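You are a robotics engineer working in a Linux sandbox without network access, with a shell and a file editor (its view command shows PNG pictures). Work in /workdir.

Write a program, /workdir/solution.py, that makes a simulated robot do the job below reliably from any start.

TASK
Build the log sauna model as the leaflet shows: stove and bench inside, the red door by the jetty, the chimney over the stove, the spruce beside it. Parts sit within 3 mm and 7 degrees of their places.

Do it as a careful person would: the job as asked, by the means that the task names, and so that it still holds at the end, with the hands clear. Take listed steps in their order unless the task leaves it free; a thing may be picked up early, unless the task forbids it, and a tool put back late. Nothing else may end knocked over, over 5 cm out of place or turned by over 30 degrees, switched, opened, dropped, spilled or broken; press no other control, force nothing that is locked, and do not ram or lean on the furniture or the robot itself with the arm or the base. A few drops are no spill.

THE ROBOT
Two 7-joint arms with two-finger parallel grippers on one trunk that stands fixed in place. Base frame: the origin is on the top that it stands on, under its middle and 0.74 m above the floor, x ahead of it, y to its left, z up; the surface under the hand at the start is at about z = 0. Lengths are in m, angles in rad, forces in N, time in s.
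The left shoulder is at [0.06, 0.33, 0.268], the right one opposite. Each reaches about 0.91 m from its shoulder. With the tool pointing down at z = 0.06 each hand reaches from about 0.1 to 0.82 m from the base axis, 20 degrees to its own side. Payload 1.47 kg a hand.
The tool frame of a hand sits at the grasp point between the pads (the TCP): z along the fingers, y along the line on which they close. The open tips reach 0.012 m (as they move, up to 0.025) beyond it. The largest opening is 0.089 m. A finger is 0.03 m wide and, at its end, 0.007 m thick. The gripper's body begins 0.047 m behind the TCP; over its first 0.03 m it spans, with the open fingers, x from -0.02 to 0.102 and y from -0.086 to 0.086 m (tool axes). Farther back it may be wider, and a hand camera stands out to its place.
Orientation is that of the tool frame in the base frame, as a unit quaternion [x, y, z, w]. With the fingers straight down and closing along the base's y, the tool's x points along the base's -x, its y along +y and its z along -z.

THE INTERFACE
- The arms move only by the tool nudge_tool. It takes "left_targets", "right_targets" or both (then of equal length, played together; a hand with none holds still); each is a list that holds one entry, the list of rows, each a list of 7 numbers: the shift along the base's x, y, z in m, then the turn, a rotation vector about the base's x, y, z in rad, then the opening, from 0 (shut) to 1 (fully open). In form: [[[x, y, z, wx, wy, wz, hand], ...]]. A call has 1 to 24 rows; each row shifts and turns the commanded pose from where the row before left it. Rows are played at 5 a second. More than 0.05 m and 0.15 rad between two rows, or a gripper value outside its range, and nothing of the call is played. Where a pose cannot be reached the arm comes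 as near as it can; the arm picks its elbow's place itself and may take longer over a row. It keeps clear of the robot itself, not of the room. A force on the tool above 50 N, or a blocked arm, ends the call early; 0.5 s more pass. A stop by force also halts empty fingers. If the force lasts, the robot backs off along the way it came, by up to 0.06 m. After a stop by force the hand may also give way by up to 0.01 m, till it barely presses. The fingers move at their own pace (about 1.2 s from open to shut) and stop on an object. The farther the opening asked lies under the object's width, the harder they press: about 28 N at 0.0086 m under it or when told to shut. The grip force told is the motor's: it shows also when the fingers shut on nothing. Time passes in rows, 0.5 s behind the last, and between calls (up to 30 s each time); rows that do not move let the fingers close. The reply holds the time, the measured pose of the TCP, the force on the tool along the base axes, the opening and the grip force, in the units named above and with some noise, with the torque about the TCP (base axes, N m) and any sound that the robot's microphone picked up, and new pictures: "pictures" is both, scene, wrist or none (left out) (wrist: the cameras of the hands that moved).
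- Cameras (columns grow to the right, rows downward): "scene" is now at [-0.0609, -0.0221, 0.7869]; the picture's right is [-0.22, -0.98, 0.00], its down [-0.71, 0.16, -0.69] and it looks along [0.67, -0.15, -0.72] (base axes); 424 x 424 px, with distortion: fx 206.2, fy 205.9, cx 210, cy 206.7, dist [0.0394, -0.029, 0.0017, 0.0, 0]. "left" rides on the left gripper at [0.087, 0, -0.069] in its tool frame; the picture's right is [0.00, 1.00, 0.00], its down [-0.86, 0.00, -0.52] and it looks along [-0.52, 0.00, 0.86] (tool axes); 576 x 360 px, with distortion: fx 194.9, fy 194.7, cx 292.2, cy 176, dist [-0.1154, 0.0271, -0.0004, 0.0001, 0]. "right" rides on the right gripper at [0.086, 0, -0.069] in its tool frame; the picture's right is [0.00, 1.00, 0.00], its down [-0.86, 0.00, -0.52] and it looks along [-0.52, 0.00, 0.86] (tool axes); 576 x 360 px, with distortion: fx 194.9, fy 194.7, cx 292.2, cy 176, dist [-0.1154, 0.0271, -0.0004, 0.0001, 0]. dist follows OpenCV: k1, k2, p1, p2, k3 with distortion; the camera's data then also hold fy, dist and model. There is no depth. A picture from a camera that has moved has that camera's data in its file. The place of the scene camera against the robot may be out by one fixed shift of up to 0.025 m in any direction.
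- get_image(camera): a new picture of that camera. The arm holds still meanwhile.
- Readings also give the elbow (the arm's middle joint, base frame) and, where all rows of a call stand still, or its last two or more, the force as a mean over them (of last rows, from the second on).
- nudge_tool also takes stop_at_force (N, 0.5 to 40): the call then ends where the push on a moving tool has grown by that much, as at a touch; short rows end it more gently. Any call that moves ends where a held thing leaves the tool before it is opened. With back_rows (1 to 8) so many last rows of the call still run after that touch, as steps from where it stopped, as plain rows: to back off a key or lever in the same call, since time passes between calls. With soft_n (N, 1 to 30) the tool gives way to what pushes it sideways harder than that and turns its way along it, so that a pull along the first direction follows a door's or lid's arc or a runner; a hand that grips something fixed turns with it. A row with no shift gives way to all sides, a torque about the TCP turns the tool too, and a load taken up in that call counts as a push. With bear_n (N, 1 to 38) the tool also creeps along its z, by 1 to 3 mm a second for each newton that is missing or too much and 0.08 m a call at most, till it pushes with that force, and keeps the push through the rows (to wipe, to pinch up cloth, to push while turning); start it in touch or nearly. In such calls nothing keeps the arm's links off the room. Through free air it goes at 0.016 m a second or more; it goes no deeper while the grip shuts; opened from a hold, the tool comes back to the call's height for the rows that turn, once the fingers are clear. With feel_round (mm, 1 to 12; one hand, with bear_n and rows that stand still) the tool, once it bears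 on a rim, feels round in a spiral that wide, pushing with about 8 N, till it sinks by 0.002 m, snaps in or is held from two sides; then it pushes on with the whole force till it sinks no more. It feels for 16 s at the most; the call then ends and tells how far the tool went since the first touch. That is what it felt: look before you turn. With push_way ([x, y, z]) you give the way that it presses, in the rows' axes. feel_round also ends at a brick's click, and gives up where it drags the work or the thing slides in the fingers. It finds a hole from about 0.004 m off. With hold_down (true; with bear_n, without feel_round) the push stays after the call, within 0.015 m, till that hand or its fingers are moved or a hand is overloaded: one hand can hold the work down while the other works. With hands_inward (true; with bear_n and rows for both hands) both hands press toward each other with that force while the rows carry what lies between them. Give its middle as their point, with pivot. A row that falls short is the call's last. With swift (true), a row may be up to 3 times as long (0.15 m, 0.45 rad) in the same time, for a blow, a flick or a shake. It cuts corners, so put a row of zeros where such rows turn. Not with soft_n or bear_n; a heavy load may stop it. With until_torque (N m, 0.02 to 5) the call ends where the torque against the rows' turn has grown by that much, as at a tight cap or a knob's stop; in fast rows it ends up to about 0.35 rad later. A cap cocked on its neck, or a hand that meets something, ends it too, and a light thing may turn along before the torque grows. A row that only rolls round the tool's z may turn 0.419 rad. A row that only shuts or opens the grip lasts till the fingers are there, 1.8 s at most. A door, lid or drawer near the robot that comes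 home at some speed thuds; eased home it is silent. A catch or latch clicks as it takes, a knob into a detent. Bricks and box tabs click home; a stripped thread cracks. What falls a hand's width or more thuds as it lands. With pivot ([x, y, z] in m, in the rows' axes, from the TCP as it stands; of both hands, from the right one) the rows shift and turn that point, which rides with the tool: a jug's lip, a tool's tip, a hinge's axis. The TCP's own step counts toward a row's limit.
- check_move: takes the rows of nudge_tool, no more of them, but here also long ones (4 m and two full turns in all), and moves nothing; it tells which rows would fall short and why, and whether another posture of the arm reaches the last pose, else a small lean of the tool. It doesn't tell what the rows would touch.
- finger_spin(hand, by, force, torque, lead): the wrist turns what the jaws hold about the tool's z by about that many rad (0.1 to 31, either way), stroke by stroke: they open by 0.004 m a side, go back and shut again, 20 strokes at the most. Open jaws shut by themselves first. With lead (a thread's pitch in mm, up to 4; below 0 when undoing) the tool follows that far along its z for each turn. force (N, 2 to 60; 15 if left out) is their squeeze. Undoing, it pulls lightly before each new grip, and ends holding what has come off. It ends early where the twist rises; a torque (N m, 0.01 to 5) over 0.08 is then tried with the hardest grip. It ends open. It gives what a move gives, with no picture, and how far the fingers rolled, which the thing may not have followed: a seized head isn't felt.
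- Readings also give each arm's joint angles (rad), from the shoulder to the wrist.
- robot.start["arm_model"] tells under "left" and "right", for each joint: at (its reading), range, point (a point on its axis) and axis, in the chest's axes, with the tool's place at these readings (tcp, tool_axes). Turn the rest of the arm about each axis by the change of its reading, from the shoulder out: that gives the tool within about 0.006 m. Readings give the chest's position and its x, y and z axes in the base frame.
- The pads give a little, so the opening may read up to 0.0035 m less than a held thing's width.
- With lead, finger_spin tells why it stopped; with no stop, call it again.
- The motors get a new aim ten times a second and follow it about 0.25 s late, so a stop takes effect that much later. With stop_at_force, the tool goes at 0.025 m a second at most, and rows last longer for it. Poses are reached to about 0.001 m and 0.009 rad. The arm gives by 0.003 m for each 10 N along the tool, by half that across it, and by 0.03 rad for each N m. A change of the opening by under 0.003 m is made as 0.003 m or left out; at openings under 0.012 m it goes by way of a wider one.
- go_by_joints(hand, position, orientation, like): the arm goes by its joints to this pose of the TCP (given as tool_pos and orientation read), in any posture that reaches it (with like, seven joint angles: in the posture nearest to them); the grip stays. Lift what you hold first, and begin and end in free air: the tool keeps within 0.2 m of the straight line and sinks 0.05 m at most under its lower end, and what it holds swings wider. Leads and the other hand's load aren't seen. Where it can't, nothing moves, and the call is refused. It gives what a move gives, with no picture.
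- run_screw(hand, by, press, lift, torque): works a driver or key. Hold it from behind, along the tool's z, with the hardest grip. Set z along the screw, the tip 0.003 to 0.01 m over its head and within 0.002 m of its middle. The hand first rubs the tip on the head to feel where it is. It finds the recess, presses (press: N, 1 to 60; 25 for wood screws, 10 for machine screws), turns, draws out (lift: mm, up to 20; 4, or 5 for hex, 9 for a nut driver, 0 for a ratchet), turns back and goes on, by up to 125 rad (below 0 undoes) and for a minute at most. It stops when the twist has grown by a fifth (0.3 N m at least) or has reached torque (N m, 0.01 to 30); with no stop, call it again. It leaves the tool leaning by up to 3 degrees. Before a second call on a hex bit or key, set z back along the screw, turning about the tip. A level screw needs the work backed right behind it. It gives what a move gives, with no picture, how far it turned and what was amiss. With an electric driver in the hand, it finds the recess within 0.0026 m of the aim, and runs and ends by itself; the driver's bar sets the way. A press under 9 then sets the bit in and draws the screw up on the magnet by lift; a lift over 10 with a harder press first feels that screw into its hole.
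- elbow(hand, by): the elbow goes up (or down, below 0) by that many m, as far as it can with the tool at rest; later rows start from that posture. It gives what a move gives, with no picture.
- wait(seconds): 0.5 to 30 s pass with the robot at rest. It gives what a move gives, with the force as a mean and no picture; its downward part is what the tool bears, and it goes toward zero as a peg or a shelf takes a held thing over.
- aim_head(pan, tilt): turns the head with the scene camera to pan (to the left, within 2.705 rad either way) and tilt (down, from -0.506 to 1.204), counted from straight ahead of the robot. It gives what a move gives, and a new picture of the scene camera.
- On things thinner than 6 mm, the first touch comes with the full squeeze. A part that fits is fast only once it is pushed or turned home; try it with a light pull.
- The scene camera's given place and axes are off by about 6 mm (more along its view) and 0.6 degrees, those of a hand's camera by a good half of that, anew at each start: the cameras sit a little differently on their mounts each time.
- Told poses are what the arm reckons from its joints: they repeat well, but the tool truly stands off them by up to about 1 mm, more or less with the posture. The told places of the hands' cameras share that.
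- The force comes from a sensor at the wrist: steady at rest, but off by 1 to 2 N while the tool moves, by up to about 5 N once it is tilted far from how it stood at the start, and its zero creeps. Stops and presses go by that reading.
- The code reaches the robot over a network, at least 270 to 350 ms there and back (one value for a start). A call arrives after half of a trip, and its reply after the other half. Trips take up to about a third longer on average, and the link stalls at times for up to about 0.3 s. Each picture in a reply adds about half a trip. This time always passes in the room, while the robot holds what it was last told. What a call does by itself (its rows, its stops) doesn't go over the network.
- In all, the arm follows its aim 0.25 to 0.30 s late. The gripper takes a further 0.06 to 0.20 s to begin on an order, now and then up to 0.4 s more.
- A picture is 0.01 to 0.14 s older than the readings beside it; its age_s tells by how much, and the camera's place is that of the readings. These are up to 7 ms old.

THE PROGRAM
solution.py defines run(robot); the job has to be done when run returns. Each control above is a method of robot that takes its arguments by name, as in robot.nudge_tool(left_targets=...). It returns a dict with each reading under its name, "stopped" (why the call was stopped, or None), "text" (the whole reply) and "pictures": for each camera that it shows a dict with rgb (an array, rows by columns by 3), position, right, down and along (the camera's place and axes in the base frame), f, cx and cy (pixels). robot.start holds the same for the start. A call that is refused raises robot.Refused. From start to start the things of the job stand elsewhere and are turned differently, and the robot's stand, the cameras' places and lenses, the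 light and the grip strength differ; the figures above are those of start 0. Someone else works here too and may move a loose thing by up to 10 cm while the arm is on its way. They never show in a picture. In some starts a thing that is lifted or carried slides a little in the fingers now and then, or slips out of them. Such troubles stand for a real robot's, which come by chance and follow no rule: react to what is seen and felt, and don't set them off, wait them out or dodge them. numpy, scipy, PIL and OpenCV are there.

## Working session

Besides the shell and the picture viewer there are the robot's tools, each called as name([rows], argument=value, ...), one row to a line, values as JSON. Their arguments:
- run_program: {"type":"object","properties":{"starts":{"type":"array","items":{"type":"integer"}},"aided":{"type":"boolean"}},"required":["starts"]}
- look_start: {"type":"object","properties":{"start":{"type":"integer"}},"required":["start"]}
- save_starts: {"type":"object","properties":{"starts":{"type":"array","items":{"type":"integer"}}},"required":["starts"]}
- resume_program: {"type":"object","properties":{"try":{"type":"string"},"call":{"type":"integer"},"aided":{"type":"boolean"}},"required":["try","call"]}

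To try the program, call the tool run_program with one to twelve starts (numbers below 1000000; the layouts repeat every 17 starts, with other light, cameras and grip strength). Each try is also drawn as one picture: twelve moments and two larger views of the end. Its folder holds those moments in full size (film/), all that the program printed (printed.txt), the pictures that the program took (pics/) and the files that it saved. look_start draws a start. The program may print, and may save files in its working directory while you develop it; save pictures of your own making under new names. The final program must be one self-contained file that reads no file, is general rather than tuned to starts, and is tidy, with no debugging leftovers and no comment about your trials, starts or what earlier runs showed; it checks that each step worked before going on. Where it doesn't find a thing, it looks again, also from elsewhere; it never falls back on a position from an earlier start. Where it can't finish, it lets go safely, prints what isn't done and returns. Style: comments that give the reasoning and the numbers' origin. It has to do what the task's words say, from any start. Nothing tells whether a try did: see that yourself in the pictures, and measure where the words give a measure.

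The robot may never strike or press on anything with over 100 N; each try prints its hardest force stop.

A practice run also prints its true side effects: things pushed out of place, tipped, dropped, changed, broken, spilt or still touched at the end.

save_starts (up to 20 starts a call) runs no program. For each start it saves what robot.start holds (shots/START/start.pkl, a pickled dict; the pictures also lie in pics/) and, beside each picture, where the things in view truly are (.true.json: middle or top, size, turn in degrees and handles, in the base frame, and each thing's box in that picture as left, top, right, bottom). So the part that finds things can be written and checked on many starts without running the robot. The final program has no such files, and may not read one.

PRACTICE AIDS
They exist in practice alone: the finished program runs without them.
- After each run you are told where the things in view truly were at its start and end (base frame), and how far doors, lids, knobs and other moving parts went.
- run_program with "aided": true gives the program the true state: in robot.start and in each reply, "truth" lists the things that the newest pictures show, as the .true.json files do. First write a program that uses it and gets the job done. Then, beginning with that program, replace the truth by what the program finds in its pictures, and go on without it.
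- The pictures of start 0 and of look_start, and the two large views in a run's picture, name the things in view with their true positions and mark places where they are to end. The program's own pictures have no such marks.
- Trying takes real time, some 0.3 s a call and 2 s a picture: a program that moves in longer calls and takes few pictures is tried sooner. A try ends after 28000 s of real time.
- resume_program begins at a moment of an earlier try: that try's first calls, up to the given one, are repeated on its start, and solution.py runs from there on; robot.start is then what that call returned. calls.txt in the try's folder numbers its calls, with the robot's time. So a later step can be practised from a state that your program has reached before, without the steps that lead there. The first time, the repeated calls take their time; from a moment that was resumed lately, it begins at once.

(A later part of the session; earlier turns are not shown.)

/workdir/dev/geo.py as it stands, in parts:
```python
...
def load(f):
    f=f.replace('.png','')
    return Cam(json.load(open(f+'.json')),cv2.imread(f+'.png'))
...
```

```bash
cd /workdir && cat src/30_reach.py src/40_camera.py src/45_fit.py src/60_arm.py
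```

```text
# ---------------------------------------------------------------------------
# Reach and room
# ---------------------------------------------------------------------------

class Chain:
    """One arm's kinematics, from the model that the robot gives of itself."""

    def __init__(self, start, side):
        model = start["arm_model"][side]
        chest = pose(start["chest position"], np.transpose(start["chest axes"]))
        self.at = np.array(model["at"])
        self.points = apply(chest, model["point"])
        self.axes = unit(np.array(model["axis"]) @ chest[:3, :3].T)
        self.tool = chest @ pose(model["tcp"], Rotation.from_matrix(np.transpose(model["tool_axes"])).as_matrix())
        self.shoulder = self.points[0]
        # Plans stay off the joints' ends, where the arm swings its elbow down to go on,
        # and off the straight elbow (0.4 rad), where it cannot follow a row.
        self.low, self.high = np.array(model["range"]).T + [[0.3], [-0.3]]
        self.low[3] = 0.6

    def forward(self, joints):
        """Tool poses, and each joint's point and axis, for a stack of postures."""
        rotation, shift, points, axes = np.eye(3)[None], np.zeros((len(joints), 3)), [], []
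        for point, axis, angle in zip(self.points, self.axes, (joints - self.at).T[..., None, None]):
            points.append(rotation @ point + shift)
            axes.append(np.broadcast_to(rotation @ axis, shift.shape))
            cross = np.cross(np.eye(3), axis)
            rotation = rotation @ (np.eye(3) + np.sin(angle) * cross + (1 - np.cos(angle)) * (cross @ cross))
            shift = points[-1] - rotation @ point
        return pose(shift, rotation) @ self.tool, np.stack(points, 1), np.stack(axes, 1)

    def solve(self, tools, seed=None):
        """Postures with the elbow at its highest (third joint at 0) and whether they reach the poses."""
        joints = self.rough_postures(tools) if seed is None else np.array(seed, float)
        joints[:, 2] = 0
        busy = np.arange(len(tools))
        for _ in range(25):
            reached, points, axes = self.forward(joints[busy])
            error = twist_between(reached, tools[busy]) * [1, 1, 1, 0.3, 0.3, 0.3]
            jacobian = np.concatenate([np.cross(axes, reached[:, None, :3, 3] - points), 0.3 * axes], 2)
            jacobian[:, 2] = 0
            damped = jacobian.transpose(0, 2, 1) @ jacobian + 1e-4 * np.eye(6)
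            step = (jacobian @ np.linalg.solve(damped, error[..., None]))[..., 0]
            joints[busy] += step / np.maximum(1, np.abs(step).max(1, keepdims=True) / 0.5)
            joints[:, 3] = np.maximum(joints[:, 3], 0.5)
            busy = busy[length(error) > 0.5 * MM]
            if not len(busy):
                break
        joints[:, 6] = (joints[:, 6] + np.pi) % (2 * np.pi) - np.pi
        reaches = ((joints > self.low) & (joints < self.high)).all(1)
        reaches[busy] = False
        return joints, reaches

    def rough_postures(self, tools):
        """A half-bent arm that faces each pose's wrist, with the hand rolled to suit."""
        way = apply(tools, [[0, 0, -0.25]])[:, 0] - self.shoulder
        joints = np.tile([0, 0.3, 0, 1.6, 0, 1.2, 0], (len(tools), 1))
        joints[:, 0] = self.axes[0, 2] * np.arctan2(way[:, 1], way[:, 0])
        roll = Rotation.from_matrix((inverse(self.forward(joints)[0]) @ tools)[:, :3, :3]).as_quat()
        sense = np.sign(self.axes[6] @ self.tool[:3, 2])
        joints[:, 6] = sense * 2 * np.arctan(roll[:, 2] / (roll[:, 3] + 1e-12))
        return joints

    def spine(self, joints):
        """Points along the middle of the arm's tubes, which are about LINK_RADIUS thick."""
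        tools, points, axes = self.forward(joints)
        shoulder, upper, elbow, wrist, flange = (points[:, j] for j in (0, 2, 3, 4, 6))
        # The upper arm leaves the shoulder on the right-hand side and bends back to the middle.
        side = shoulder - 0.065 * axes[:, 1]
        bend = side + 0.12 * unit(upper - shoulder)
        corner = wrist + axes[:, 4] * ((elbow - wrist) * axes[:, 4]).sum(1, keepdims=True)
        lines = ((shoulder, upper), (side, bend), (elbow, corner), (corner, wrist), (wrist, flange))
        return np.concatenate([np.linspace(a, b, n, axis=1) for (a, b), n in zip(lines, (12, 5, 3, 9, 4))], 1)


LINK_RADIUS = 0.05
LINK_UNDERSIDE = LINK_RADIUS * np.array([(*p, -np.sqrt(1 - r * r)) for r, n in ((0, 1), (0.6, 6), (0.95, 8))
                                         for p in circle(r, n)])


class Relief:
    """A height map of the table and what stands on it, with cells of 1 mm. A pose that is free
    in such a map can also be reached from straight above, which is how the hands come and go."""

    CORNER, SIZE = np.array([-0.1, -1.25]), (1100, 2500)

    def __init__(self, things):
        self.height = np.zeros(self.SIZE, np.float32)
        self.widened = {0: self.height}
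        for thing in things:
            for solid in thing.shape.solids:
                self.add(solid, thing.pose)

    def add(self, solid, place):
        cells = self.cells(apply(place, solid.corners))
        (i0, j0), (i1, j1) = cells.min(0), cells.max(0) + 1
        x, y = np.ogrid[i0:i1, j0:j1]
        x, y = x * MM + self.CORNER[0], y * MM + self.CORNER[1]
        top, bottom = np.inf, -np.inf
        for a, b, c, d in solid.planes @ inverse(place):
            z = -(a * x + b * y + d) / (c + 1e-12)
            top, bottom = (np.minimum(top, z), bottom) if c + 1e-12 > 0 else (top, np.maximum(bottom, z))
        window = self.height[i0:i1, j0:j1]
        np.maximum(window, np.where(top >= bottom, top, 0), out=window, casting="unsafe")

    def cells(self, points):
        return np.clip(np.rint((points[..., :2] - self.CORNER) / MM).astype(int), 0, np.subtract(self.SIZE, 1))

    def under(self, points, margin=0):
        """The greatest height within so many mm of each point."""
        if margin not in self.widened:
            disc = cv2.getStructuringElement(cv2.MORPH_ELLIPSE if margin < 8 else cv2.MORPH_RECT, (2 * margin + 1,) * 2)
            self.widened[margin] = cv2.dilate(self.height, disc)
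        cells = self.cells(points)
        return self.widened[margin][cells[..., 0], cells[..., 1]]

    def headroom(self, points, margin):
        """For each set of points, how far it could sink with that margin to the sides."""
        return (points[..., 2] - self.under(points, margin)).min(-1)

    def arm_headroom(self, chain, joints, margin=4):
        points = chain.spine(joints)[:, :, None] + LINK_UNDERSIDE
        return self.headroom(points.reshape(len(joints), -1, 3), margin)


# ---------------------------------------------------------------------------
# Pictures
# ---------------------------------------------------------------------------

class Camera:
    """A hand camera's lens, and how it truly sits on its mount (found by calibration)."""

    def __init__(self, picture):
        self.height, self.width = picture["rgb"].shape[:2]
        self.focal = np.array([picture["f"], picture["fy"]])
        self.centre = np.array([picture["cx"], picture["cy"]])
        self.distortion = np.array(picture["dist"], float)
        self.correction = np.eye(4)

    def project(self, points):
        """Pixels of points in the camera's frame; what lies beside or behind it lands off the picture."""
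        k1, k2, p1, p2, _ = self.distortion
        depth = np.maximum(points[..., 2], 1e-4)
        x, y = np.clip(points[..., 0] / depth, -2.5, 2.5), np.clip(points[..., 1] / depth, -2.5, 2.5)
        r2 = x * x + y * y
        radial = 1 + r2 * (k1 + k2 * r2)
        return np.stack([x * radial + 2 * p1 * x * y + p2 * (r2 + 2 * x * x),
                         y * radial + 2 * p2 * x * y + p1 * (r2 + 2 * y * y)], -1) * self.focal + self.centre

    def rays(self):
        """The line of sight of every pixel."""
        pixels = np.stack(np.meshgrid(np.arange(self.width), np.arange(self.height)), -1).astype(float)
        matrix = np.c_[np.diag([*self.focal, 0])[:, :2], [*self.centre, 1]]
        flat = cv2.undistortPointsIter(pixels.reshape(-1, 1, 2), matrix, self.distortion, None, None, (3, 40, 1e-4))
        return unit(np.dstack([flat.reshape(pixels.shape), np.ones(pixels.shape[:2])]))

    def past_the_hand(self, opening_mm, correction):
        """The pixels that look past the hand itself, less a rim of 3 pixels."""
        eye = inverse(CAMERA_MOUNT @ np.frombuffer(correction).reshape(4, 4))
        hand = np.zeros((self.height, self.width), np.uint8)
        for solid in hand_shape(opening_mm * MM).solids:
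            points = apply(eye, solid.corners)
            if solid.colour == "finger":
                cv2.fillConvexPoly(hand, cv2.convexHull(np.rint(self.project(points)).astype(np.int32)), 1)
        # The front edge of the gripper's body cuts off the foot of the picture.
        hand[int(self.project(apply(eye, [0.026, 0, -0.046]))[1]):] = 1
        return cv2.erode(1 - hand, np.ones((7, 7)), borderValue=0) > 0


class View:
    """One picture of a hand camera."""

    def __init__(self, camera, picture, opening):
        self.camera, self.opening = camera, opening
        self.rgb = picture["rgb"].astype(np.float32)
        axes = np.transpose([picture["right"], picture["down"], picture["along"]])
        self.told = pose(picture["position"], Rotation.from_matrix(axes).as_matrix())
        # The camera's told place agrees with the pictures better than the tool's told place does.
        self.tool = self.told @ inverse(CAMERA_MOUNT)

    @property
    def pose(self):
        return self.told @ self.camera.correction

    def project(self, points):
        place = self.pose
        return self.camera.project((points - place[:3, 3]) @ place[:3, :3])

    def read(self, image, pixels):
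        """An image's values at the nearest pixels; beyond the picture, those of its border."""
        column, row = np.moveaxis(np.rint(pixels).astype(int), -1, 0)
        return image[np.clip(row, 0, self.camera.height - 1), np.clip(column, 0, self.camera.width - 1)]

    @property
    def open_pixels(self):
        return self.camera.past_the_hand(round(self.opening / MM), self.camera.correction.round(4).tobytes())


# ---------------------------------------------------------------------------
# Exact poses from edges
# ---------------------------------------------------------------------------

class Thing:
    """Something on the table, or in a hand: its pose is then in that hand's tool frame."""

    def __init__(self, kind, place, held=False):
        self.kind, self.shape, self.pose, self.held = kind, kind.shape, place, held

    @property
    def middle(self):
        return apply(self.pose, self.shape.middle)

    def frame(self, view):
        """From the frame that the pose is given in to the camera's."""
        return inverse(view.pose) @ view.tool if self.held else inverse(view.pose)

    def seen_from(self, view):
        return self.frame(view) @ self.pose


def unhidden(view, points, things):
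    """Which of the points (camera frame) are in the picture and behind neither the hand nor these things."""
    seen = view.read(view.open_pixels, view.camera.project(points))
    for thing in things:
        if seen.any():
            back = inverse(thing.seen_from(view))
            seen[seen] = ~thing.shape.hides(apply(back, points[seen]), back[:3, 3])
    return seen


def visible_edges(view, thing, others):
    """Numbers of the thing's edge points that should show in the picture."""
    edges, place = thing.shape.edges, thing.seen_from(view)
    sight = inverse(place)[:3, 3] - edges.point
    front1, front2 = (sight * edges.n1).sum(1) > 0, (sight * edges.n2).sum(1) > 0
    chosen = np.flatnonzero(edges.sharp & (front1 | front2) | edges.convex & (front1 != front2))
    points = apply(place, edges.point[chosen] + 0.15 * MM * edges.outward[chosen])
    return chosen[unhidden(view, points, [thing] + [other for other in others if other is not thing])]


def nearest_edges(view, pixels, normals, reach):
    """How far along each normal the picture has an edge (the strongest near one), and a weight for it."""
    steps = np.arange(-reach - 1, reach + 1.01, 0.25)
    profile = 0
    for aside in (-1, 0, 1):
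        where = pixels[:, None] + steps[:, None] * normals[:, None] + aside * (normals[:, None, ::-1] * [1, -1])
        profile = profile + cv2.remap(view.rgb, where.astype(np.float32), None, cv2.INTER_CUBIC) / 3
    slope, steps = length(profile[:, 6:] - profile[:, :-6]), steps[4:-4]
    before, here, after = slope[:, :-2], slope[:, 1:-1], slope[:, 2:]
    merit = here * ((here >= after) & (here > before)) * np.exp(-(steps / reach) ** 2)
    best = np.arange(len(merit)), merit.argmax(1)
    between = 0.125 * (before - after)[best] / np.minimum((before - 2 * here + after)[best], -1e-6)
    # Grain and noise make slopes of up to about 6 grey levels.
    weight = np.clip((here[best] - 6) / 25, 0, 1) * (merit[best] > 0)
    return steps[best[1]] + np.clip(between, -0.25, 0.25), weight


def refine(doubts, views, others=(), camera=None, reaches=(4, 3, 2, 1.5, 1.5)):
    """Move things till their edges lie on those of the pictures (Gauss-Newton, from wide to narrow).

    doubts maps each thing to how far its present pose may be out (a twist's six standard deviations;
    None holds it fast). With camera, that camera's place on its mount is fitted too.
    Returns, for each thing, the share of its visible edges that the pictures bear out."""
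    things = list(doubts)
    start = [thing.pose for thing in things]
    # The mount is stated to be off by a few mm and tenths of a degree.
    spread = [np.full(6, 1e-7) if d is None else d for d in doubts.values()] + [[5 * MM] * 3 + [0.01] * 3]
    stiffness = 1 / np.concatenate(spread) ** 2
    others = things + [other for other in others if other not in doubts]
    for count, reach in enumerate(reaches):
        if count in (0, len(reaches) - 2):
            pairs = [(k, view, visible_edges(view, thing, others)) for k, thing in enumerate(things) for view in views]
        away = [twist_between(before, thing.pose) for before, thing in zip(start, things)]
        away.append(twist_between(np.eye(4), camera.correction) if camera else np.zeros(6))
        normal, right = np.diag(stiffness), -stiffness * np.concatenate(away)
        agreed, shown = np.zeros(len(things)), np.zeros(len(things))
        for k, view, chosen in pairs:
            if len(chosen) < 5:
                continue
            thing, project = things[k], view.camera.project
            place = thing.seen_from(view)
            points = apply(place, thing.shape.edges.point[chosen])
            pixels = project(points)
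            gradient = (project(points[:, None] + 1e-5 * np.eye(3)) - pixels[:, None]) / 1e-5
            tangents = np.einsum("ni,nij->nj", thing.shape.edges.along[chosen] @ place[:3, :3].T, gradient)
            normals = unit(tangents[:, ::-1] * [1, -1])
            offset, weight = nearest_edges(view, pixels, normals, reach)
            agreed[k] += (np.minimum(3 * weight, 1) * (np.abs(offset) < 1)).sum()
            shown[k] += len(chosen)
            # Points nearer than 2 pixels to each other tell no more than one would.
            weight *= np.minimum(length(tangents) * thing.shape.spacing / 2, 1) / (1 + (3 * offset / reach) ** 2)
            pull = np.einsum("nij,nj->ni", gradient, normals)
            turned = thing.frame(view)[:3, :3]
            jacobian = np.c_[pull @ turned, np.cross(points - place[:3, 3], pull) @ turned,
                             -pull, np.cross(pull, points)]
            jacobian[:, 6:] *= view.camera is camera
            unknowns = np.r_[6 * k:6 * k + 6, -6:0]
            normal[np.ix_(unknowns, unknowns)] += jacobian.T @ (jacobian * weight[:, None])
            right[unknowns] += jacobian.T @ (offset * weight)
        *steps, mount_step = np.linalg.solve(normal, right).reshape(-1, 6)
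        for thing, step in zip(things, steps):
            thing.pose = twisted(thing.pose, step)
        if camera:
            camera.correction = camera.correction @ twisted(np.eye(4), mount_step)
    return dict(zip(things, agreed / np.maximum(shown, 1)))


def doubt(across, up, lean, yaw):
    """Standard deviations of a pose, in mm and degrees."""
    return np.array([across * MM, across * MM, up * MM, lean * DEG, lean * DEG, yaw * DEG])


# ---------------------------------------------------------------------------
# Moving an arm
# ---------------------------------------------------------------------------

class Arm:
    def __init__(self, robot, side):
        self.robot, self.side = robot, side
        self.chain = Chain(robot.start, side)
        self.camera = Camera(robot.start["pictures"][side])
        self.offset = np.zeros(6)       # from the told tool pose to the one that the last picture implies
        self.asked_opening = FULL_OPENING
        self.load = None                # the Thing in the fingers; its pose is then in the tool's frame
        self.read(robot.start)

    def read(self, reply):
        self.told = pose(reply[self.side + "_tool_pos"],
                         Rotation.from_quat(reply[self.side + "_orientation"]).as_matrix())
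        self.joints = np.array(reply[self.side + "_joint angles"])
        self.opening = reply[self.side + "_opening"]
        self.force = np.array(reply[self.side + "_force"])

    @property
    def pose(self):
        return twisted(self.told, self.offset)

    def call(self, control, **arguments):
        try:
            reply = getattr(self.robot, control)(**arguments)
        except self.robot.Refused as refusal:
            raise Trouble(f"the robot refused a move: {refusal}") from refusal
        self.read(reply)
        return reply

    def play(self, twists, **options):
        rows = [[*map(float, twist), min(1.0, self.asked_opening / FULL_OPENING)] for twist in twists]
        return self.call("nudge_tool", **{self.side + "_targets": [rows]}, **options)

    def slide(self, goal, step=0.025, touch=None):
        """Go in a straight line. With touch (N) stop where the tool meets something, and tell if it did."""
        twist = twist_between(self.pose, goal)
        count = int(max(length(twist[:3]) / step, length(twist[3:]) / 0.1)) + 1
        # A last row at rest lets the arm catch up with its aim before it is read.
        rows = [twist / count] * count + [np.zeros(6)]
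        for first in range(0, len(rows), 24):
            stopped = self.play(rows[first:first + 24], **({"stop_at_force": touch} if touch else {}))["stopped"]
            if stopped and not touch:
                raise Trouble(stopped)
            if stopped:
                return True
        return False

    def open_to(self, opening):
        self.asked_opening = float(np.clip(opening, 0, FULL_OPENING))
        self.play([np.zeros(6)])

    def look(self):
        picture = self.play([np.zeros(6)], pictures="wrist")["pictures"][self.side]
        view = View(self.camera, picture, self.opening)
        self.offset = twist_between(self.told, view.tool)
        return view

    def outline(self):
        """Points on the hand and on what it holds, in the tool's frame."""
        points = hand_points(self.opening)
        return np.vstack([points, apply(self.load.pose, self.load.shape.skin(8 * MM))]) if self.load else points

    def travel(self, goal, relief):
        """Go by the joints, on the lowest way that is clear: it may begin with a rise and end with a descent."""
        for level in (0.0, 0.12, 0.16, 0.2, 0.25, 0.3, 0.36, 0.42):
            ends = np.array([self.pose, goal])
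            rises = np.maximum(level - ends[:, 2, 3], 0)
            ends[:, 2, 3] += rises
            joints, reaches = self.chain.solve(ends)
            # The arm may stand in another posture than the planned ones, but rises much as they would.
            joints[0] = self.joints + (joints[0] - self.chain.solve(self.pose[None])[0][0])
            way = np.linspace(*joints, 40)
            links = relief.arm_headroom(self.chain, way)
            # 20 mm all round, since the robot's own path and goal posture differ a little from these.
            if (reaches[1] and links.min() > min(links[0], links[-1], 0) - 5 * MM
                    and relief.headroom(apply(self.chain.forward(way)[0], self.outline()), 20).min() > 20 * MM):
                break
        else:
            raise Trouble("no clear way for the arm")
        if rises[0]:
            self.slide(ends[0])
        stopped = self.call("go_by_joints", hand=self.side, position=ends[1, :3, 3].tolist(), like=joints[1].tolist(),
                            orientation=Rotation.from_matrix(ends[1, :3, :3]).as_quat().tolist())["stopped"]
        if stopped:
            raise Trouble(stopped)
        if rises[1]:
            self.slide(goal)
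```

```bash
cd /workdir && cat dev/load.py dev/collect.py mk.sh tr.py dev/sheet.py
```

```text
import glob,pickle,time,sys,os
for _f in sorted(glob.glob('/workdir/src/*.py')): exec(compile(open(_f).read(),_f,'exec'))
np.set_printoptions(precision=3,suppress=True,linewidth=170)
def tile(ims,out,W=1900):
    rows=[];cur=[];x=0
    for im in ims:
        im=im[:,:W]
        if x+im.shape[1]>W: rows.append(cur);cur=[];x=0
        cur.append(im);x+=im.shape[1]
    rows.append(cur); o=[]; W=max(sum(i.shape[1] for i in r) for r in rows)
    for r in rows:
        h=max(i.shape[0] for i in r); a=np.zeros((h,W,3),'u1'); x=0
        for i in r: a[:i.shape[0],x:x+i.shape[1]]=i; x+=i.shape[1]
        o.append(a)
    cv2.imwrite(out,np.vstack(o))
STARTS=(17,18,19,20,22,23,24,26,28,29,32,33)
def data(s,run='010'):
    d=pickle.load(open(f'/workdir/runs/{run}_start{s}/snaps.pkl','rb'))
    cams={h:Camera(d['start']['pictures'][h]) for h in ('left','right')}
    vs=[]
    for x in d['snaps']:
        v=View(cams[x['hand']],x['pic'],x['r'][x['hand']+'_opening']); v.tag=x['tag']; v.hand=x['hand']; v.r=x['r']; vs.append(v)
    return d['start'],cams,vs
def overlay(v,things,sc=2,roi=None,gain=1.2,only=None):
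    if roi=='auto':
        uv=np.vstack([v.camera.project(apply(t.seen_from(v),t.shape.corners)) for t in (only or things)]); lo=np.clip(uv.min(0)-8,0,[560,340]).astype(int); hi=np.clip(uv.max(0)+8,lo+10,[575,359]).astype(int)
    elif roi is None: lo,hi=np.array([0,0]),np.array([576,360])
    else: lo,hi=np.array(roi[:2]),np.array(roi[2:])
    im=np.clip(v.rgb[...,::-1]*gain,0,255); im[~v.open_pixels,2]+=40
    im=cv2.resize(np.clip(im[lo[1]:hi[1],lo[0]:hi[0]],0,255).astype('u1'),None,fx=sc,fy=sc,interpolation=cv2.INTER_CUBIC)
    for t in things:
        i=visible_edges(v,t,things)
        for u in (v.camera.project(apply(t.seen_from(v),t.shape.edges.point[i]))-lo+.5)*sc-.5: cv2.circle(im,tuple(np.round(u*16).astype(int)),int(6+2*min(sc,4)),(255,255,0),-1,cv2.LINE_AA,4)
    return im
def tw(T): return twist_between(np.eye(4),T)*1000
NAMES={'sauna plinth':PLINTH,'door log':DOOR_LOG,'long log':LONG_LOG,'short log':SHORT_LOG,'model gable':GABLE,'model roof':ROOF,'model stove':STOVE,'model sauna bench':BENCH,'model chimney':CHIMNEY,'model spruce':SPRUCE}
def calibrated(s):
    st,cams,vs=data(s)
    t=[t for t in st['truth'] if 'plinth' in t['name']][0]
    P=Thing(PLINTH,PLINTH.resting(-Z,*t['centre'][:2],t['yaw']*DEG,0)); f=f'/workdir/dev/cal{s}.pkl'
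    if os.path.exists(f): P.pose,c=pickle.load(open(f,'rb'))
    else:
        c={}
        for h in ('left','right'):
            V=[v for v in vs if v.hand==h and length(v.pose[:3,3]-P.middle)<0.42]
            if not any(v.tag=='plinth' for v in V): continue
            refine({P:doubt(10,0.001,0.01,3)},V,camera=cams[h],reaches=(12,10,8,6,4))
            refine({P:doubt(10,0.001,0.01,3)},V,camera=cams[h],reaches=(4,3,3,2,2,1.5,1.5)); c[h]=cams[h].correction
        pickle.dump((P.pose,c),open(f,'wb'))
    for h in c: cams[h].correction=c[h]
    return st,cams,[v for v in vs if v.hand in c],P
def true_things(st):
    out=[]
    for t in st['truth']:
        if t.get('tilt') or 'plinth' in t['name']: continue
        k=NAMES[t['name']]; g=0.009 if t['foot_top_z'][0]>0.004 else 0
        out.append(Thing(k,k.resting(-Z,*t['centre'][:2],t['yaw']*DEG,g)))
    return out
import pickle, time
def hand_pose(position, yaw, pitch=0.0):
    """Fingers down, camera toward yaw; pitch tilts the fingers toward the camera's side."""
    return pose(position, turn(z=yaw) @ turn(y=-pitch) @ np.diag([1.0, -1, -1]))
def run(robot):
    snaps=[]; t0=time.time()
    arms={s:Arm(robot,s) for s in ('left','right')}
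    wall=SimpleNamespace(shape=Shape([prism([(160,0),(160,265),(195,265),(350,0)],-750,450,'x',axis=1),box(300,800,-1100,900,0,90,'x')]),pose=np.eye(4))
    relief=Relief([wall])
    pl=[t for t in robot.start['truth'] if 'plinth' in t['name']][0]['centre']
    truth=[]
    def snap(a,tag):
        r=a.play([np.zeros(6)],pictures='wrist')
        snaps.append(dict(tag=tag,hand=a.side,pic=r['pictures'][a.side],r={k:v for k,v in r.items() if k not in('pictures','text')}))
    def park(a):
        s=1 if a.side=='left' else -1
        a.travel(hand_pose([0.3,s*0.72,0.35],s*1.0),relief)
    def view(a,p,pitch,tag):
        a.asked_opening=(0.089,0.06,0.03)[len(snaps)%3]
        d=p-a.chain.shoulder; d[:2]*=min(1,0.68/length(d[:2])); p=a.chain.shoulder+d
        try: a.travel(hand_pose(p,0.5*np.arctan2(d[1],d[0]),pitch),relief)
        except Trouble as e: print('trouble',e,p); return
        a.open_to(a.asked_opening)
        snap(a,tag)
    for a in arms.values():
        a.slide(shifted(a.pose,[0,0,max(0,0.34-a.pose[2,3])]))
    park(arms['right'])
    ys=pl[1]+np.array([0.42,0.30,0.18,0.06,-0.06,-0.18,-0.30,-0.40,-0.5])
    for side,high in (('left',(0.45,0.25,0.05)),('right',(-0.15,-0.42,-0.7))):
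        a=arms[side]
        for y in high: view(a,np.array([0.52,y,0.33]),0.15,'high')
        for k,y in list(enumerate(ys))[::1 if side=='left' else -1]:
            if (y>0)==(side=='left'):
                view(a,np.array([0.47,y,0.19]) if k%2 else np.array([0.56,y,0.21]),0.0 if k%2 else 0.4,'survey')
        a.open_to(0.089)
        if abs(pl[1]-a.chain.shoulder[1])<0.52:
          for yaw in (-1.7,0,1.7):
            az=np.arctan2(pl[1]-a.chain.shoulder[1],pl[0]-a.chain.shoulder[0])
            try: a.travel(hand_pose([pl[0],pl[1],0.15],yaw+az),relief)
            except Trouble as e: print('trouble',e); continue
            snap(a,'plinth')
        if side=='left': park(a)
    pickle.dump(dict(snaps=snaps,start=robot.start),open('snaps.pkl','wb'))
#!/bin/bash
# mk.sh [extra files]: concatenate the sources (and dev tails) into solution.py
cd /workdir; cat src/*.py "$@" > solution.py; python3 -m py_compile solution.py && wc -l solution.py
import json,pickle
def truth(i):
    out=[]
    for c in ['scene','right','left']:
        d=json.load(open(f'shots/{i}/pics/000_{c}.true.json'))
        for t in d['things']:
            if not any(t['name']==o['name'] and t['centre']==o['centre'] for o in out): out.append(t)
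    return out
if __name__=='__main__':
    for i in range(17):
        d=pickle.load(open(f'shots/{i}/start.pkl','rb'))
        print('---',i,d['left_tool_pos'],d['right_tool_pos'])
        for t in sorted(truth(i),key=lambda t:(t['name'],t['centre'][0])):
            ex={k:v for k,v in t.items() if k not in('name','centre','size','yaw','tilt','foot_top_z','box')}
            print(' ',t['name'].replace('model ',''),*t['centre'],'y',int(t['yaw']),('t %d'%t['tilt'] if t['tilt'] else ''),*( t['foot_top_z'] if (t['tilt'] or t['foot_top_z'][0]<.005) else []),ex or '', end=';')
        print()
import sys,pickle,cv2,numpy as np
d=pickle.load(open(sys.argv[1]+'/snaps.pkl','rb')); sn=d['snaps'] if isinstance(d,dict) else d
idx=[int(a) for a in sys.argv[2].split(',')] if len(sys.argv)>2 and sys.argv[2]!='-' else range(len(sn))
sc=float(sys.argv[3]) if len(sys.argv)>3 else 0.8
ims=[]
for i in idx:
    im=cv2.resize(sn[i]['pic']['rgb'][:,:,::-1],None,fx=sc,fy=sc,interpolation=cv2.INTER_CUBIC); cv2.putText(im,f"{i} {sn[i]['tag']}",(5,18),0,0.6,(0,255,255),2); ims.append(im)
n=max(1,1900//ims[0].shape[1])
while len(ims)%n: ims.append(ims[0]*0)
cv2.imwrite('v/a.png',np.vstack([np.hstack(ims[i:i+n]) for i in range(0,len(ims),n)]))
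```

View /workdir/start0/pics/000_scene.png

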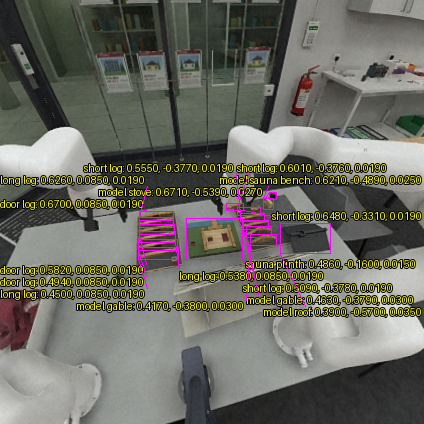

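```bash
cd /workdir
python3 dev/sheet.py runs/010_start29 - 0.55; python3 tr.py | cut -c1-1500 | head -40
```

```text
--- 0 [0.4218, 0.1918, 0.3022] [0.4096, -0.2147, 0.272]
  door log 0.494 0.085 0.019 y 90  ;  door log 0.582 0.085 0.019 y 90  ;  door log 0.67 0.085 0.019 y 90  ;  long log 0.45 0.085 0.019 y 90  ;  long log 0.538 0.085 0.019 y 90  ;  long log 0.626 0.085 0.019 y 90  ;  gable 0.417 -0.38 0.03 y 91  ;  gable 0.463 -0.379 0.03 y 91  ;  roof 0.39 -0.57 0.035 y 88 t 4 0.0 0.069 ;  sauna bench 0.621 -0.489 0.025 y 103  ;  stove 0.671 -0.539 0.027 y -178  ;  sauna plinth 0.486 -0.16 0.015 y 87  0.0 0.031 ;  short log 0.509 -0.378 0.019 y 91  ;  short log 0.555 -0.377 0.019 y 91  ;  short log 0.601 -0.376 0.019 y 91  ;  short log 0.648 -0.331 0.019 y -83  ;
--- 1 [0.4607, -0.0447, 0.2243] [0.2225, -0.8201, 0.224]
  door log 0.494 -0.215 0.019 y 90  ;  door log 0.582 -0.215 0.019 y 90  ;  door log 0.67 -0.215 0.019 y 90  ;  long log 0.45 -0.215 0.019 y 90  ;  long log 0.538 -0.215 0.019 y 90  ;  long log 0.626 -0.215 0.019 y 90  ;  gable 0.423 -0.676 0.03 y 90  ;  gable 0.469 -0.676 0.03 y 90  ;  roof 0.475 -0.924 0.035 y 166 t 4 0.0 0.069 ;  sauna bench 0.696 -0.84 0.022 y 65 t 15 -0.001 0.044 ;  stove 0.604 -0.909 0.027 y -91  ;  sauna plinth 0.568 -0.457 0.015 y -19  0.0 0.031 ;  short log 0.515 -0.676 0.019 y 90  ;  short log 0.561 -0.676 0.019 y 90  ;  short log 0.607 -0.676 0.019 y 90  ;  short log 0.678 -0.718 0.019 y -53  ;
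--- 2 [0.4622, -0.0149, 0.3301] [0.2228, -0.8195, 0.2165]
  door log 0.494 -0.215 0.019 y 90  ;  door log 0.582 -0.215 0.019 y 90  ;  door log 0.67 -0.215 0.019 y 90  ;  long log 0.45 -0.215 0.019 y 90  ;  long log 0.538 -0.215 0.019 y 90  ;  long log 0.626 -0.215 0.019 y 90  ;  gable 0.423 -0.676 0.03 y 90  ;  gable 0.469 -0.676 0.03 y 90  ;  roof 0.47 -0.867 0.039 y -41  ;  sauna bench 0.622 -0.782 0.025 y 100  ;  stove 0.722 -0.874 0.011 y 13 t 90 0.0 0.022 ;  sauna plinth 0.589 -0.444 0.015 y -15  0.0 0.031 ;  short log 0.515 -0.676 0.019 y 90  ;  short log 0.561 -0.676 0.019 y 90  ;  short log 0.607 -0.676 0.019 y 90  ;  short log 0.653 -0.676 0.019 y 90  ;
--- 3 [0.3577, 0.1592, 0.3291] [0.3403, -0.1951, 0.3406]
  door log 0.481 0.075 0.019 y 94  ;  door log 0.569 0.082 0.019 y 94  ;  door log 0.657 0.088 0.019 y 94  ;  long log 0.437 0.072 0.019 y 94  ;  long log 0.525 0.078 0.019 y 94  ;  long log 0.613 0.085 0.019 y 94  ;  gable 0.426 -0.378 0.03 y 91  ;  gable 0.472 -0.378 0.03 y 91  ;  roof 0.432 -0.61 0.035 y -175 t 4 0.0 0.069 ;  sauna bench 0.644 -0.525 0.025 y 91  ;  stove 0.73 -0.578 0.011 y -168 t 90 0.0 0.022 ;  sauna plinth 0.536 -0.151 0.015 y 3  0.0 0.031 ;  short log 0.518 -0.377 0.019 y 91  ;  short log 0.564 -0.377 0.019 y 91  ;  short log 0.61 -0.377 0.019 y 91  ;  short log 0.675 -0.434 0.019 y 109  ;
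--- 4 [0.3908, -0.0311, 0.2936] [0.6652, -0.3302, 0.2161]
  door log 0.494 -0.215 0.019 y 90  ;  door log 0.582 -0.215 0.019 y 90  ;  door log 0.67 -0.215 0.019 y 90  ;  long log 0.45 -0.215 0.019 y 90  ;  long log 0.538 -0.215 0.019 y 90  ;  long log 0.626 -0.215 0.019 y 90  ;  chimney 0.405 -0.26 0.03 y 90  ;  gable 0.409 -0.693 0.03 y -63  ;  gable 0.469 -0.676 0.03 y 90  ;  roof 0.42 -0.897 0.035 y 138 t 4 0.0 0.069 ;  sauna bench 0.619 -0.793 0.025 y 165  ;  sauna plinth 0.549 -0.461 0.015 y 85  0.0 0.031 ;  short log 0.515 -0.676 0.019 y 90  ;  short log 0.561 -0.676 0.019 y 90  ;  short log 0.607 -0.676 0.019 y 90  ;  short log 0.653 -0.676 0.019 y 90  ;
--- 5 [0.4479, 0.2632, 0.3045] [0.4434, -0.1318, 0.2707]
  door log 0.484 0.135 0.019 y 92  ;  door log 0.572 0.138 0.019 y 92  ;  door log 0.66 0.142 0.019 y 92  ;  long log 0.44 0.133 0.019 y 92  ;  long log 0.528 0.137 0.019 y 92  ;  long log 0.616 0.14 0.019 y 92  ;  gable 0.423 -0.326 0.03 y 90  ;  gable 0.469 -0.326 0.03 y 90  ;  roof 0.467 -0.52 0.039 y 28  ;  sauna bench 0.661 -0.489 0.025 y 160  ;  stove 0.64 -0.545 0.027 y 90  ;  sauna plinth 0.55 -0.098 0.015 y 89  0.0 0.031 ;  short log 0.515 -0.326 0.019 y 90  ;  short log 0.561 -0.326 0.019 y 90  ;  short log 0.607 -0.326 0.019 y 90  ;  short log 0.651 -0.376 0.019 y 79  ;
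--- 6 [0.4622, -0.0214, 0.3239] [0.2216, -0.6965, 0.2165]
  door log 0.492 -0.124 0.019 y 93  ;  door log 0.58 -0.12 0.019 y 93  ;  door log 0.668 -0.116 0.019 y 93  ;  long log 0.448 -0.126 0.019 y 93  ;  long log 0.536 -0.122 0.019 y 93  ;  long log 0.624 -0.118 0.019 y 93  ;  gable 0.406 -0.598 0.03 y -56  ;  gable 0.469 -0.576 0.03 y 90  ;  roof 0.448 -0.782 0.037 y 93 t 1 0.006 0.069 ;  sauna bench 0.606 -0.781 0.025 y 87  ;  stove 0.668 -0.813 0.027 y -113  ;  sauna plinth 0.46 -0.363 0.015 y -91  0.0 0.031 ;  short log 0.515 -0.576 0.019 y 90  ;  short log 0.561 -0.576 0.019 y 90  ;  short log 0.607 -0.576 0.019 y 90  ;  short log 0.663 -0.541 0.019 y 84  ;
--- 7 [0.4258, 0.4789, 0.2465] [0.4588, 0.0591, 0.2751]
  door log 0.486 0.373 0.019 y 89  ;  door log 0.574 0.372 0.019 y 89  ;  door log 0.683 0.4 0.018 y -115 t 13 -0.001 0.037 ;  long log 0.442 0.374 0.019 y 89  ;  long log 0.53 0.373 0.019 y 89  ;  long log 0.618 0.372 0.019 y 89  ;  gable 0.423 -0.076 0.03 y 90  ;  gable 0.469 -0.076 0.03 y 90  ;  roof 0.43 -0.307 0.035 y 170 t 4 0.0 0.069 ;  sauna bench 0.701 -0.27 0.021 y -70 t 13 0.0 0.042 ;  stove 0.688 -0.344 0.018 y -41  0.0 0.035 ;  sauna plinth 0.47 0.131 0.015 y 90  0.0 0.031 ;  short log 0.515 -0.076 0.019 y 90  ;  short log 0.561 -0.076 0.019 y 90  ;  short log 0.602 -0.059 0.019 y -79  ;  short log 0.696 -0.023 0.016 y -127 t 10 0.0 0.033 ;
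--- 8 [0.5023, -0.0347, 0.249] [0.5501, -0.3308, 0.2487]
  door log 0.494 -0.215 0.019 y 90  ;  door log 0.582 -0.215 0.019 y 90  ;  door log 0.67 -0.215 0.019 y 90  ;  long log 0.45 -0.215 0.019 y 90  ;  long log 0.538 -0.215 0.019 y 90  ;  long log 0.626 -0.215 0.019 y 90  ;  gable 0.41 -0.649 0.03 y -112  ;  gable 0.469 -0.676 0.03 y 90  ;  roof 0.477 -0.901 0.035 y 11 t 4 0.0 0.069 ;  sauna bench 0.645 -0.841 0.025 y -25  ;  stove 0.609 -0.948 0.011 y 85 t 90 0.0 0.022 ;  sauna plinth 0.558 -0.445 0.015 y -166  0.0 0.031 ;  short log 0.515 -0.676 0.019 y 90  ;  short log 0.561 -0.676 0.019 y 90  ;  short log 0.607 -0.676 0.019 y 90  ;  short log 0.695 -0.741 0.016 y -63 t 12 0.0 0.033 ;
--- 9 [0.3741, 0.1184, 0.3201] [0.434, -0.3308, 0.3196]
  door log 0.494 0.085 0.019 y 90  ;  door log 0.582 0.085 0.019 y 90  ;  door log 0.67 0.085 0.019 y 90  ;  long log 0.45 0.085 0.019 y 90  ;  long log 0.538 0.085 0.019 y 90  ;  long log 0.626 0.085 0.019 y 90  ;  gable 0.423 -0.376 0.03 y 90  ;  gable 0.469 -0.376 0.03 y 90  ;  roof 0.457 -0.57 0.039 y 66  ;  sauna bench 0.658 -0.52 0.025 y 58  ;  stove 0.613 -0.591 0.027 y -52  ;  sauna plinth 0.579 -0.156 0.015 y 27  0.0 0.031 ;  short log 0.515 -0.376 0.019 y 90  ;  short log 0.561 -0.376 0.019 y 90  ;  short log 0.607 -0.376 0.019 y 90  ;  short log 0.71 -0.379 0.007 y -92 t 90 0.0 0.014 ;
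--- 10 [0.461, -0.0347, 0.2563] [0.5498, -0.33, 0.2562]
  door log 0.494 -0.215 0.019 y 90  ;  door log 0.582 -0.215 0.019 y 90  ;  door log 0.67 -0.215 0.019 y 90  ;  long log 0.45 -0.215 0.019 y 90  ;  long log 0.538 -0.215 0.019 y 90  ;  long log 0.626 -0.215 0.019 y 90  ;  gable 0.395 -0.622 0.03 y 91  ;  gable 0.469 -0.676 0.03 y 90  ;  roof 0.492 -0.896 0.039 y -122  ;  sauna bench 0.666 -0.847 0.025 y 2  ;  stove 0.703 -0.903 0.011 y 29 t 90 0.0 0.022 ;  sauna plinth 0.575 -0.485 0.015 y -172  0.0 0.031 ;  short log 0.515 -0.676 0.019 y 90  ;  short log 0.561 -0.676 0.019 y 90  ;  short log 0.607 -0.676 0.019 y 90  ;  short log 0.68 -0.676 0.019 y 124  ;
--- 11 [0.3489, 0.1776, 0.3363] [0.4092, -0.2161, 0.3033]
  door log 0.494 0.085 0.019 y 90  ;  door log 0.582 0.085 0.019 y 90  ;  door log 0.73 0.078 0.01 y 103 t 180 0.0 0.02 ;  long log 0.45 0.085 0.019 y 90  ;  long log 0.538 0.085 0.019 y 90  ;  long log 0.626 0.085 0.019 y 90  ;  gable 0.419 -0.401 0.03 y -70  ;  gable 0.469 -0.376 0.03 y 90  ;  roof 0.502 -0.613 0.039 y -109  ;  sauna bench 0.666 -0.476 0.025 y -148  ;  stove 0.673 -0.565 0.027 y -24  ;  sauna plinth 0.594 -0.145 0.015 y 172  0.0 0.031 ;  short log 0.515 -0.376 0.019 y 90  ;  short log 0.561 -0.376 0.019 y 90  ;  short log 0.607 -0.376 0.019 y 90  ;  short log 0.653 -0.376 0.019 y 90  ;
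--- 12 [0.3872, -0.0571, 0.3402] [0.6652, -0.3303, 0.2159]
  door log 0.481 -0.22 0.019 y 88  ;  door log 0.569 -0.223 0.019 y 88  ;  door log 0.657 -0.226 0.019 y 88  ;  long log 0.437 -0.218 0.019 y 88  ;  long log 0.525 -0.221 0.019 y 88  ;  long log 0.613 -0.225 0.019 y 88  ;  gable 0.36 -0.6 0.007 y -104 t 90 0.0 0.014 ;  gable 0.469 -0.676 0.03 y 90  ;  roof 0.458 -0.889 0.039 y -149 t 4 0.0 0.077 ;  sauna bench 0.628 -0.782 0.025 y -54  ;  stove 0.714 -0.899 0.011 y -75 t 90 0.0 0.022 ;  sauna plinth 0.564 -0.458 0.015 y -178  0.0 0.031 ;  short log 0.515 -0.676 0.019 y 90  ;  short log 0.561 -0.676 0.019 y 90  ;  short log 0.607 -0.676 0.019 y 90  ;  short log 0.71 -0.728 0.007 y -104 t 90 0.0 0.014 ;
--- 13 [0.3599, 0.1542, 0.3228] [0.4182, -0.1996, 0.2837]
  door log 0.494 0.085 0.019 y 90  ;  door log 0.582 0.085 0.019 y 90  ;  door log 0.67 0.085 0.019 y 90  ;  long log 0.45 0.085 0.019 y 90  ;  long log 0.538 0.085 0.019 y 90  ;  long log 0.626 0.085 0.019 y 90  ;  gable 0.423 -0.376 0.03 y 90  ;  gable 0.469 -0.376 0.03 y 90  ;  roof 0.495 -0.621 0.039 y -140 t 5 0.0 0.078 ;  sauna bench 0.66 -0.473 0.025 y -61  ;  stove 0.671 -0.574 0.027 y 20  ;  sauna plinth 0.515 -0.149 0.015 y 93  0.0 0.031 ;  short log 0.515 -0.376 0.019 y 90  ;  short log 0.561 -0.376 0.019 y 90  ;  short log 0.607 -0.376 0.019 y 90  ;  short log 0.668 -0.325 0.019 y -112  ;
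--- 14 [0.4602, -0.0494, 0.2477] [0.0701, -0.846, 0.216]
  door log 0.494 -0.215 0.019 y 90  ;  door log 0.582 -0.215 0.019 y 90  ;  door log 0.67 -0.215 0.019 y 90  ;  long log 0.45 -0.215 0.019 y 90  ;  long log 0.538 -0.215 0.019 y 90  ;  long log 0.626 -0.215 0.019 y 90  ;  chimney 0.405 -0.26 0.03 y 90  ;  gable 0.421 -0.704 0.03 y -101  ;  gable 0.469 -0.676 0.03 y 90  ;  roof 0.491 -0.876 0.039 y 92  ;  sauna bench 0.681 -0.835 0.025 y 18  ;  sauna plinth 0.56 -0.459 0.015 y 92  0.0 0.031 ;  short log 0.515 -0.676 0.019 y 90  ;  short log 0.561 -0.676 0.019 y 90  ;  short log 0.607 -0.676 0.019 y 90  ;  short log 0.653 -0.676 0.019 y 90  ;
--- 15 [0.4901, -0.0104, 0.2823] [0.4341, -0.3299, 0.2824]
  door log 0.494 -0.215 0.019 y 90  ;  door log 0.582 -0.215 0.019 y 90  ;  door log 0.69 -0.237 0.018 y -67 t 14 -0.001 0.037 ;  long log 0.45 -0.215 0.019 y 90  ;  long log 0.538 -0.215 0.019 y 90  ;  long log 0.626 -0.215 0.019 y 90  ;  gable 0.423 -0.676 0.03 y 90  ;  gable 0.469 -0.676 0.03 y 90  ;  roof 0.404 -0.868 0.037 y 33 t 5 0.0 0.075 ;  sauna bench 0.728 -0.802 0.012 y 173 t 133 -0.009 0.032 ;  stove 0.602 -0.866 0.027 y -151  ;  sauna plinth 0.484 -0.459 0.015 y 90  0.0 0.031 ;  short log 0.515 -0.676 0.019 y 90  ;  short log 0.561 -0.676 0.019 y 90  ;  short log 0.607 -0.676 0.019 y 90  ;  short log 0.665 -0.611 0.019 y 89  ;
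--- 16 [0.3864, -0.0583, 0.2973] [0.5497, -0.3303, 0.2164]
  door log 0.494 -0.215 0.019 y 90  ;  door log 0.582 -0.215 0.019 y 90  ;  door log 0.67 -0.215 0.019 y 90  ;  long log 0.45 -0.215 0.019 y 90  ;  long log 0.538 -0.215 0.019 y 90  ;  long log 0.626 -0.215 0.019 y 90  ;  gable 0.36 -0.689 0.009 y 85 t 96 -0.004 0.023 ;  gable 0.469 -0.676 0.03 y 90  ;  roof 0.391 -0.868 0.035 y 160 t 4 0.0 0.069 ;  sauna bench 0.617 -0.771 0.025 y 67  ;  stove 0.71 -0.886 0.018 y 175  0.0 0.035 ;  sauna plinth 0.54 -0.454 0.015 y 96  0.0 0.031 ;  short log 0.515 -0.676 0.019 y 90  ;  short log 0.561 -0.676 0.019 y 90  ;  short log 0.607 -0.676 0.019 y 90  ;  short log 0.695 -0.716 0.016 y -61 t 11 0.0 0.033 ;
```

View /workdir/v/a.png

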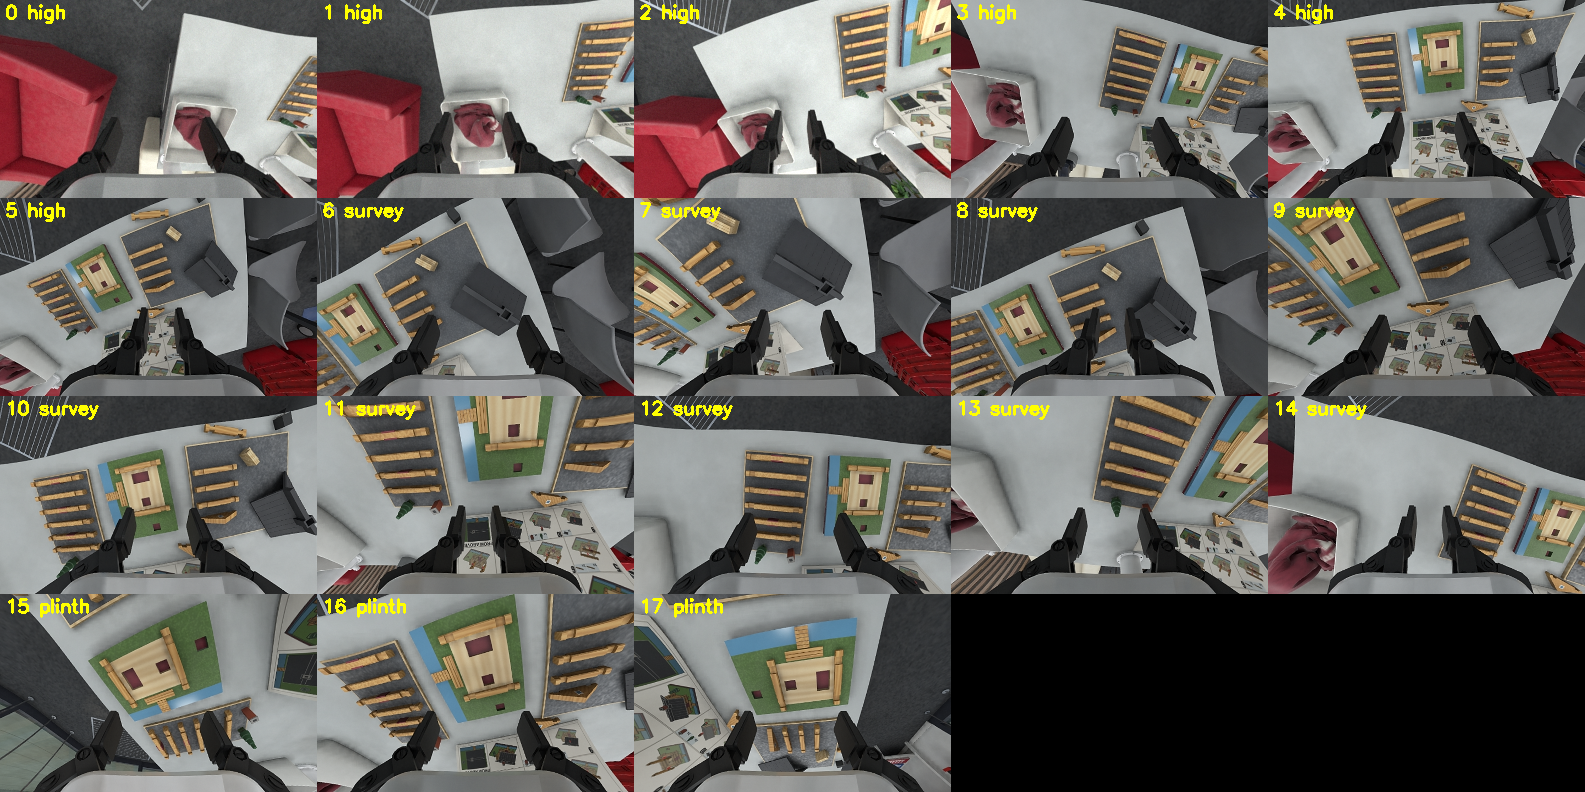

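```bash
cd /workdir && cat dev/t5.py dev/t6.py; python3 - <<'E'
import pickle,numpy as np
np.set_printoptions(precision=2,suppress=True,linewidth=170)
d=pickle.load(open('dev/colours.pkl','rb'))
print(type(d), list(d)[:5] if isinstance(d,dict) else d[:2])
E
```

```text
exec(open('/workdir/dev/load.py').read())
def ortho(vs,P):
    acc=0;W=0
    for v in vs:
        uv=v.project(P); d=length(P-v.pose[:3,3]); w=v.read(v.open_pixels,uv)/d**10
        acc=acc+cv2.remap(v.rgb,uv.astype('f4'),None,cv2.INTER_CUBIC)*w[...,None];W=W+w
    return np.clip(acc/(W[...,None]+1e-9)*1.25,0,255).astype('u1')[...,::-1].copy()
ims=[]
for s in (17,29):
    st,cams,vs,P=calibrated(s)
    y0=round(P.middle[1],1)
    x,y=np.meshgrid(0.8-np.arange(550)*MM,y0+0.45-np.arange(1000)*MM,indexing='ij')
    im=ortho([v for v in vs],np.dstack([x,y,0*x+0.009]))
    for k in range(0,1000,100): cv2.putText(im,f'{y0+0.45-k*MM:.2f}',(k,545),0,0.4,(0,255,255)); im[530:,k]=255
    ims.append(im)
st,cams,vs,P=calibrated(17)
BL,BR=np.array([0.340,-0.384,0]),np.array([0.300,0.034,0]); u=unit(BR-BL); n=np.cross(u,Z); up=Z*np.cos(30*DEG)-n*np.sin(30*DEG)
a,b=np.meshgrid((np.arange(920)/2-230)*MM,(320-np.arange(680)/2)*MM)
G=(BL+BR)/2+a[...,None]*u+b[...,None]*up
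L=[ortho([v for v in vs if v.tag==t],G) for t in ('high','plinth')]
cv2.imwrite('/workdir/v/a.png',np.vstack(ims)); cv2.imwrite('/workdir/v/b.png',np.hstack(L))
exec(open('/workdir/dev/load.py').read())
from scipy.optimize import minimize
def plane(x,a,b):
    T=pose([x[0],y0,0],turn(z=x[1])@turn(y=-x[2]))
    return apply(T,np.dstack([0*a,a,b]).reshape(-1,3)).reshape(*a.shape,3)
def warp(v,P):
    uv=v.project(P); return cv2.remap(v.rgb,uv.astype('f4'),None,cv2.INTER_CUBIC),v.read(v.open_pixels,uv)&(length(P-v.pose[:3,3])<0.45)
out=[]
for s,y0 in ((17,-0.175),(29,-0.51)):
    st,cams,vs,P=calibrated(s)
    a,b=np.meshgrid(np.arange(-190,190,2)*MM,np.arange(20,270,2)*MM)
    def cost(x):
        I=[];M=[]
        for v in vs:
            im,m=warp(v,plane(x,a,b)); g=np.log(im.mean(2).clip(1)+10); g=cv2.GaussianBlur(g,(0,0),1)-cv2.GaussianBlur(g,(0,0),6)
            I.append(g);M.append(cv2.erode(m.astype('u1'),np.ones((9,9)))>0)
        I=np.array(I);M=np.array(M); n=M.sum(0); mean=(I*M).sum(0)/np.maximum(n,1)
        return (((I-mean)**2*M).sum(0)[n>1]).sum()/((I**2*M).sum(0)[n>1]).sum()
    best=min([(cost([x,w,0.52]),x,w) for x in np.arange(0.3,0.35,0.005) for w in (0,0.03,0.06,0.09)])
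    r=minimize(lambda z:cost(z*[.01,.03,.03]+[best[1],best[2],0.52]),np.zeros(3),method='Nelder-Mead',options=dict(initial_simplex=np.r_[[np.zeros(3)],0.5*np.eye(3)],xatol=.02,fatol=1e-4))
    x=r.x*[.01,.03,.03]+[best[1],best[2],0.52]; print(s,x,x[2]/DEG,r.fun)
    a,b=np.meshgrid((np.arange(940)/2-235)*MM,(320-np.arange(680)/2)*MM); G=plane(x,a,b)
    acc=0;W=0
    for v in vs:
        im,m=warp(v,G); w=m/length(G-v.pose[:3,3])**8; acc=acc+im*w[...,None];W=W+w
    im=np.clip(acc/(W[...,None]+1e-9)*1.25,0,255).astype('u1')[...,::-1].copy()
    for k in range(-200,201,50): cv2.putText(im,str(k),(2*(k+235),675),0,0.4,(0,0,255)); im[660:,2*(k+235)]=(0,0,255)
    for k in range(0,301,50): cv2.putText(im,str(k),(0,2*(320-k)),0,0.4,(0,0,255)); im[2*(320-k),:15]=(0,0,255)
    out.append(im)
cv2.imwrite('/workdir/v/b.png',np.hstack(out))
<class 'dict'> [('door log', np.str_('wood')), ('door log', np.str_('red')), ('long log', np.str_('wood')), ('plinth', np.str_('grass')), ('plinth', np.str_('wood'))]
```

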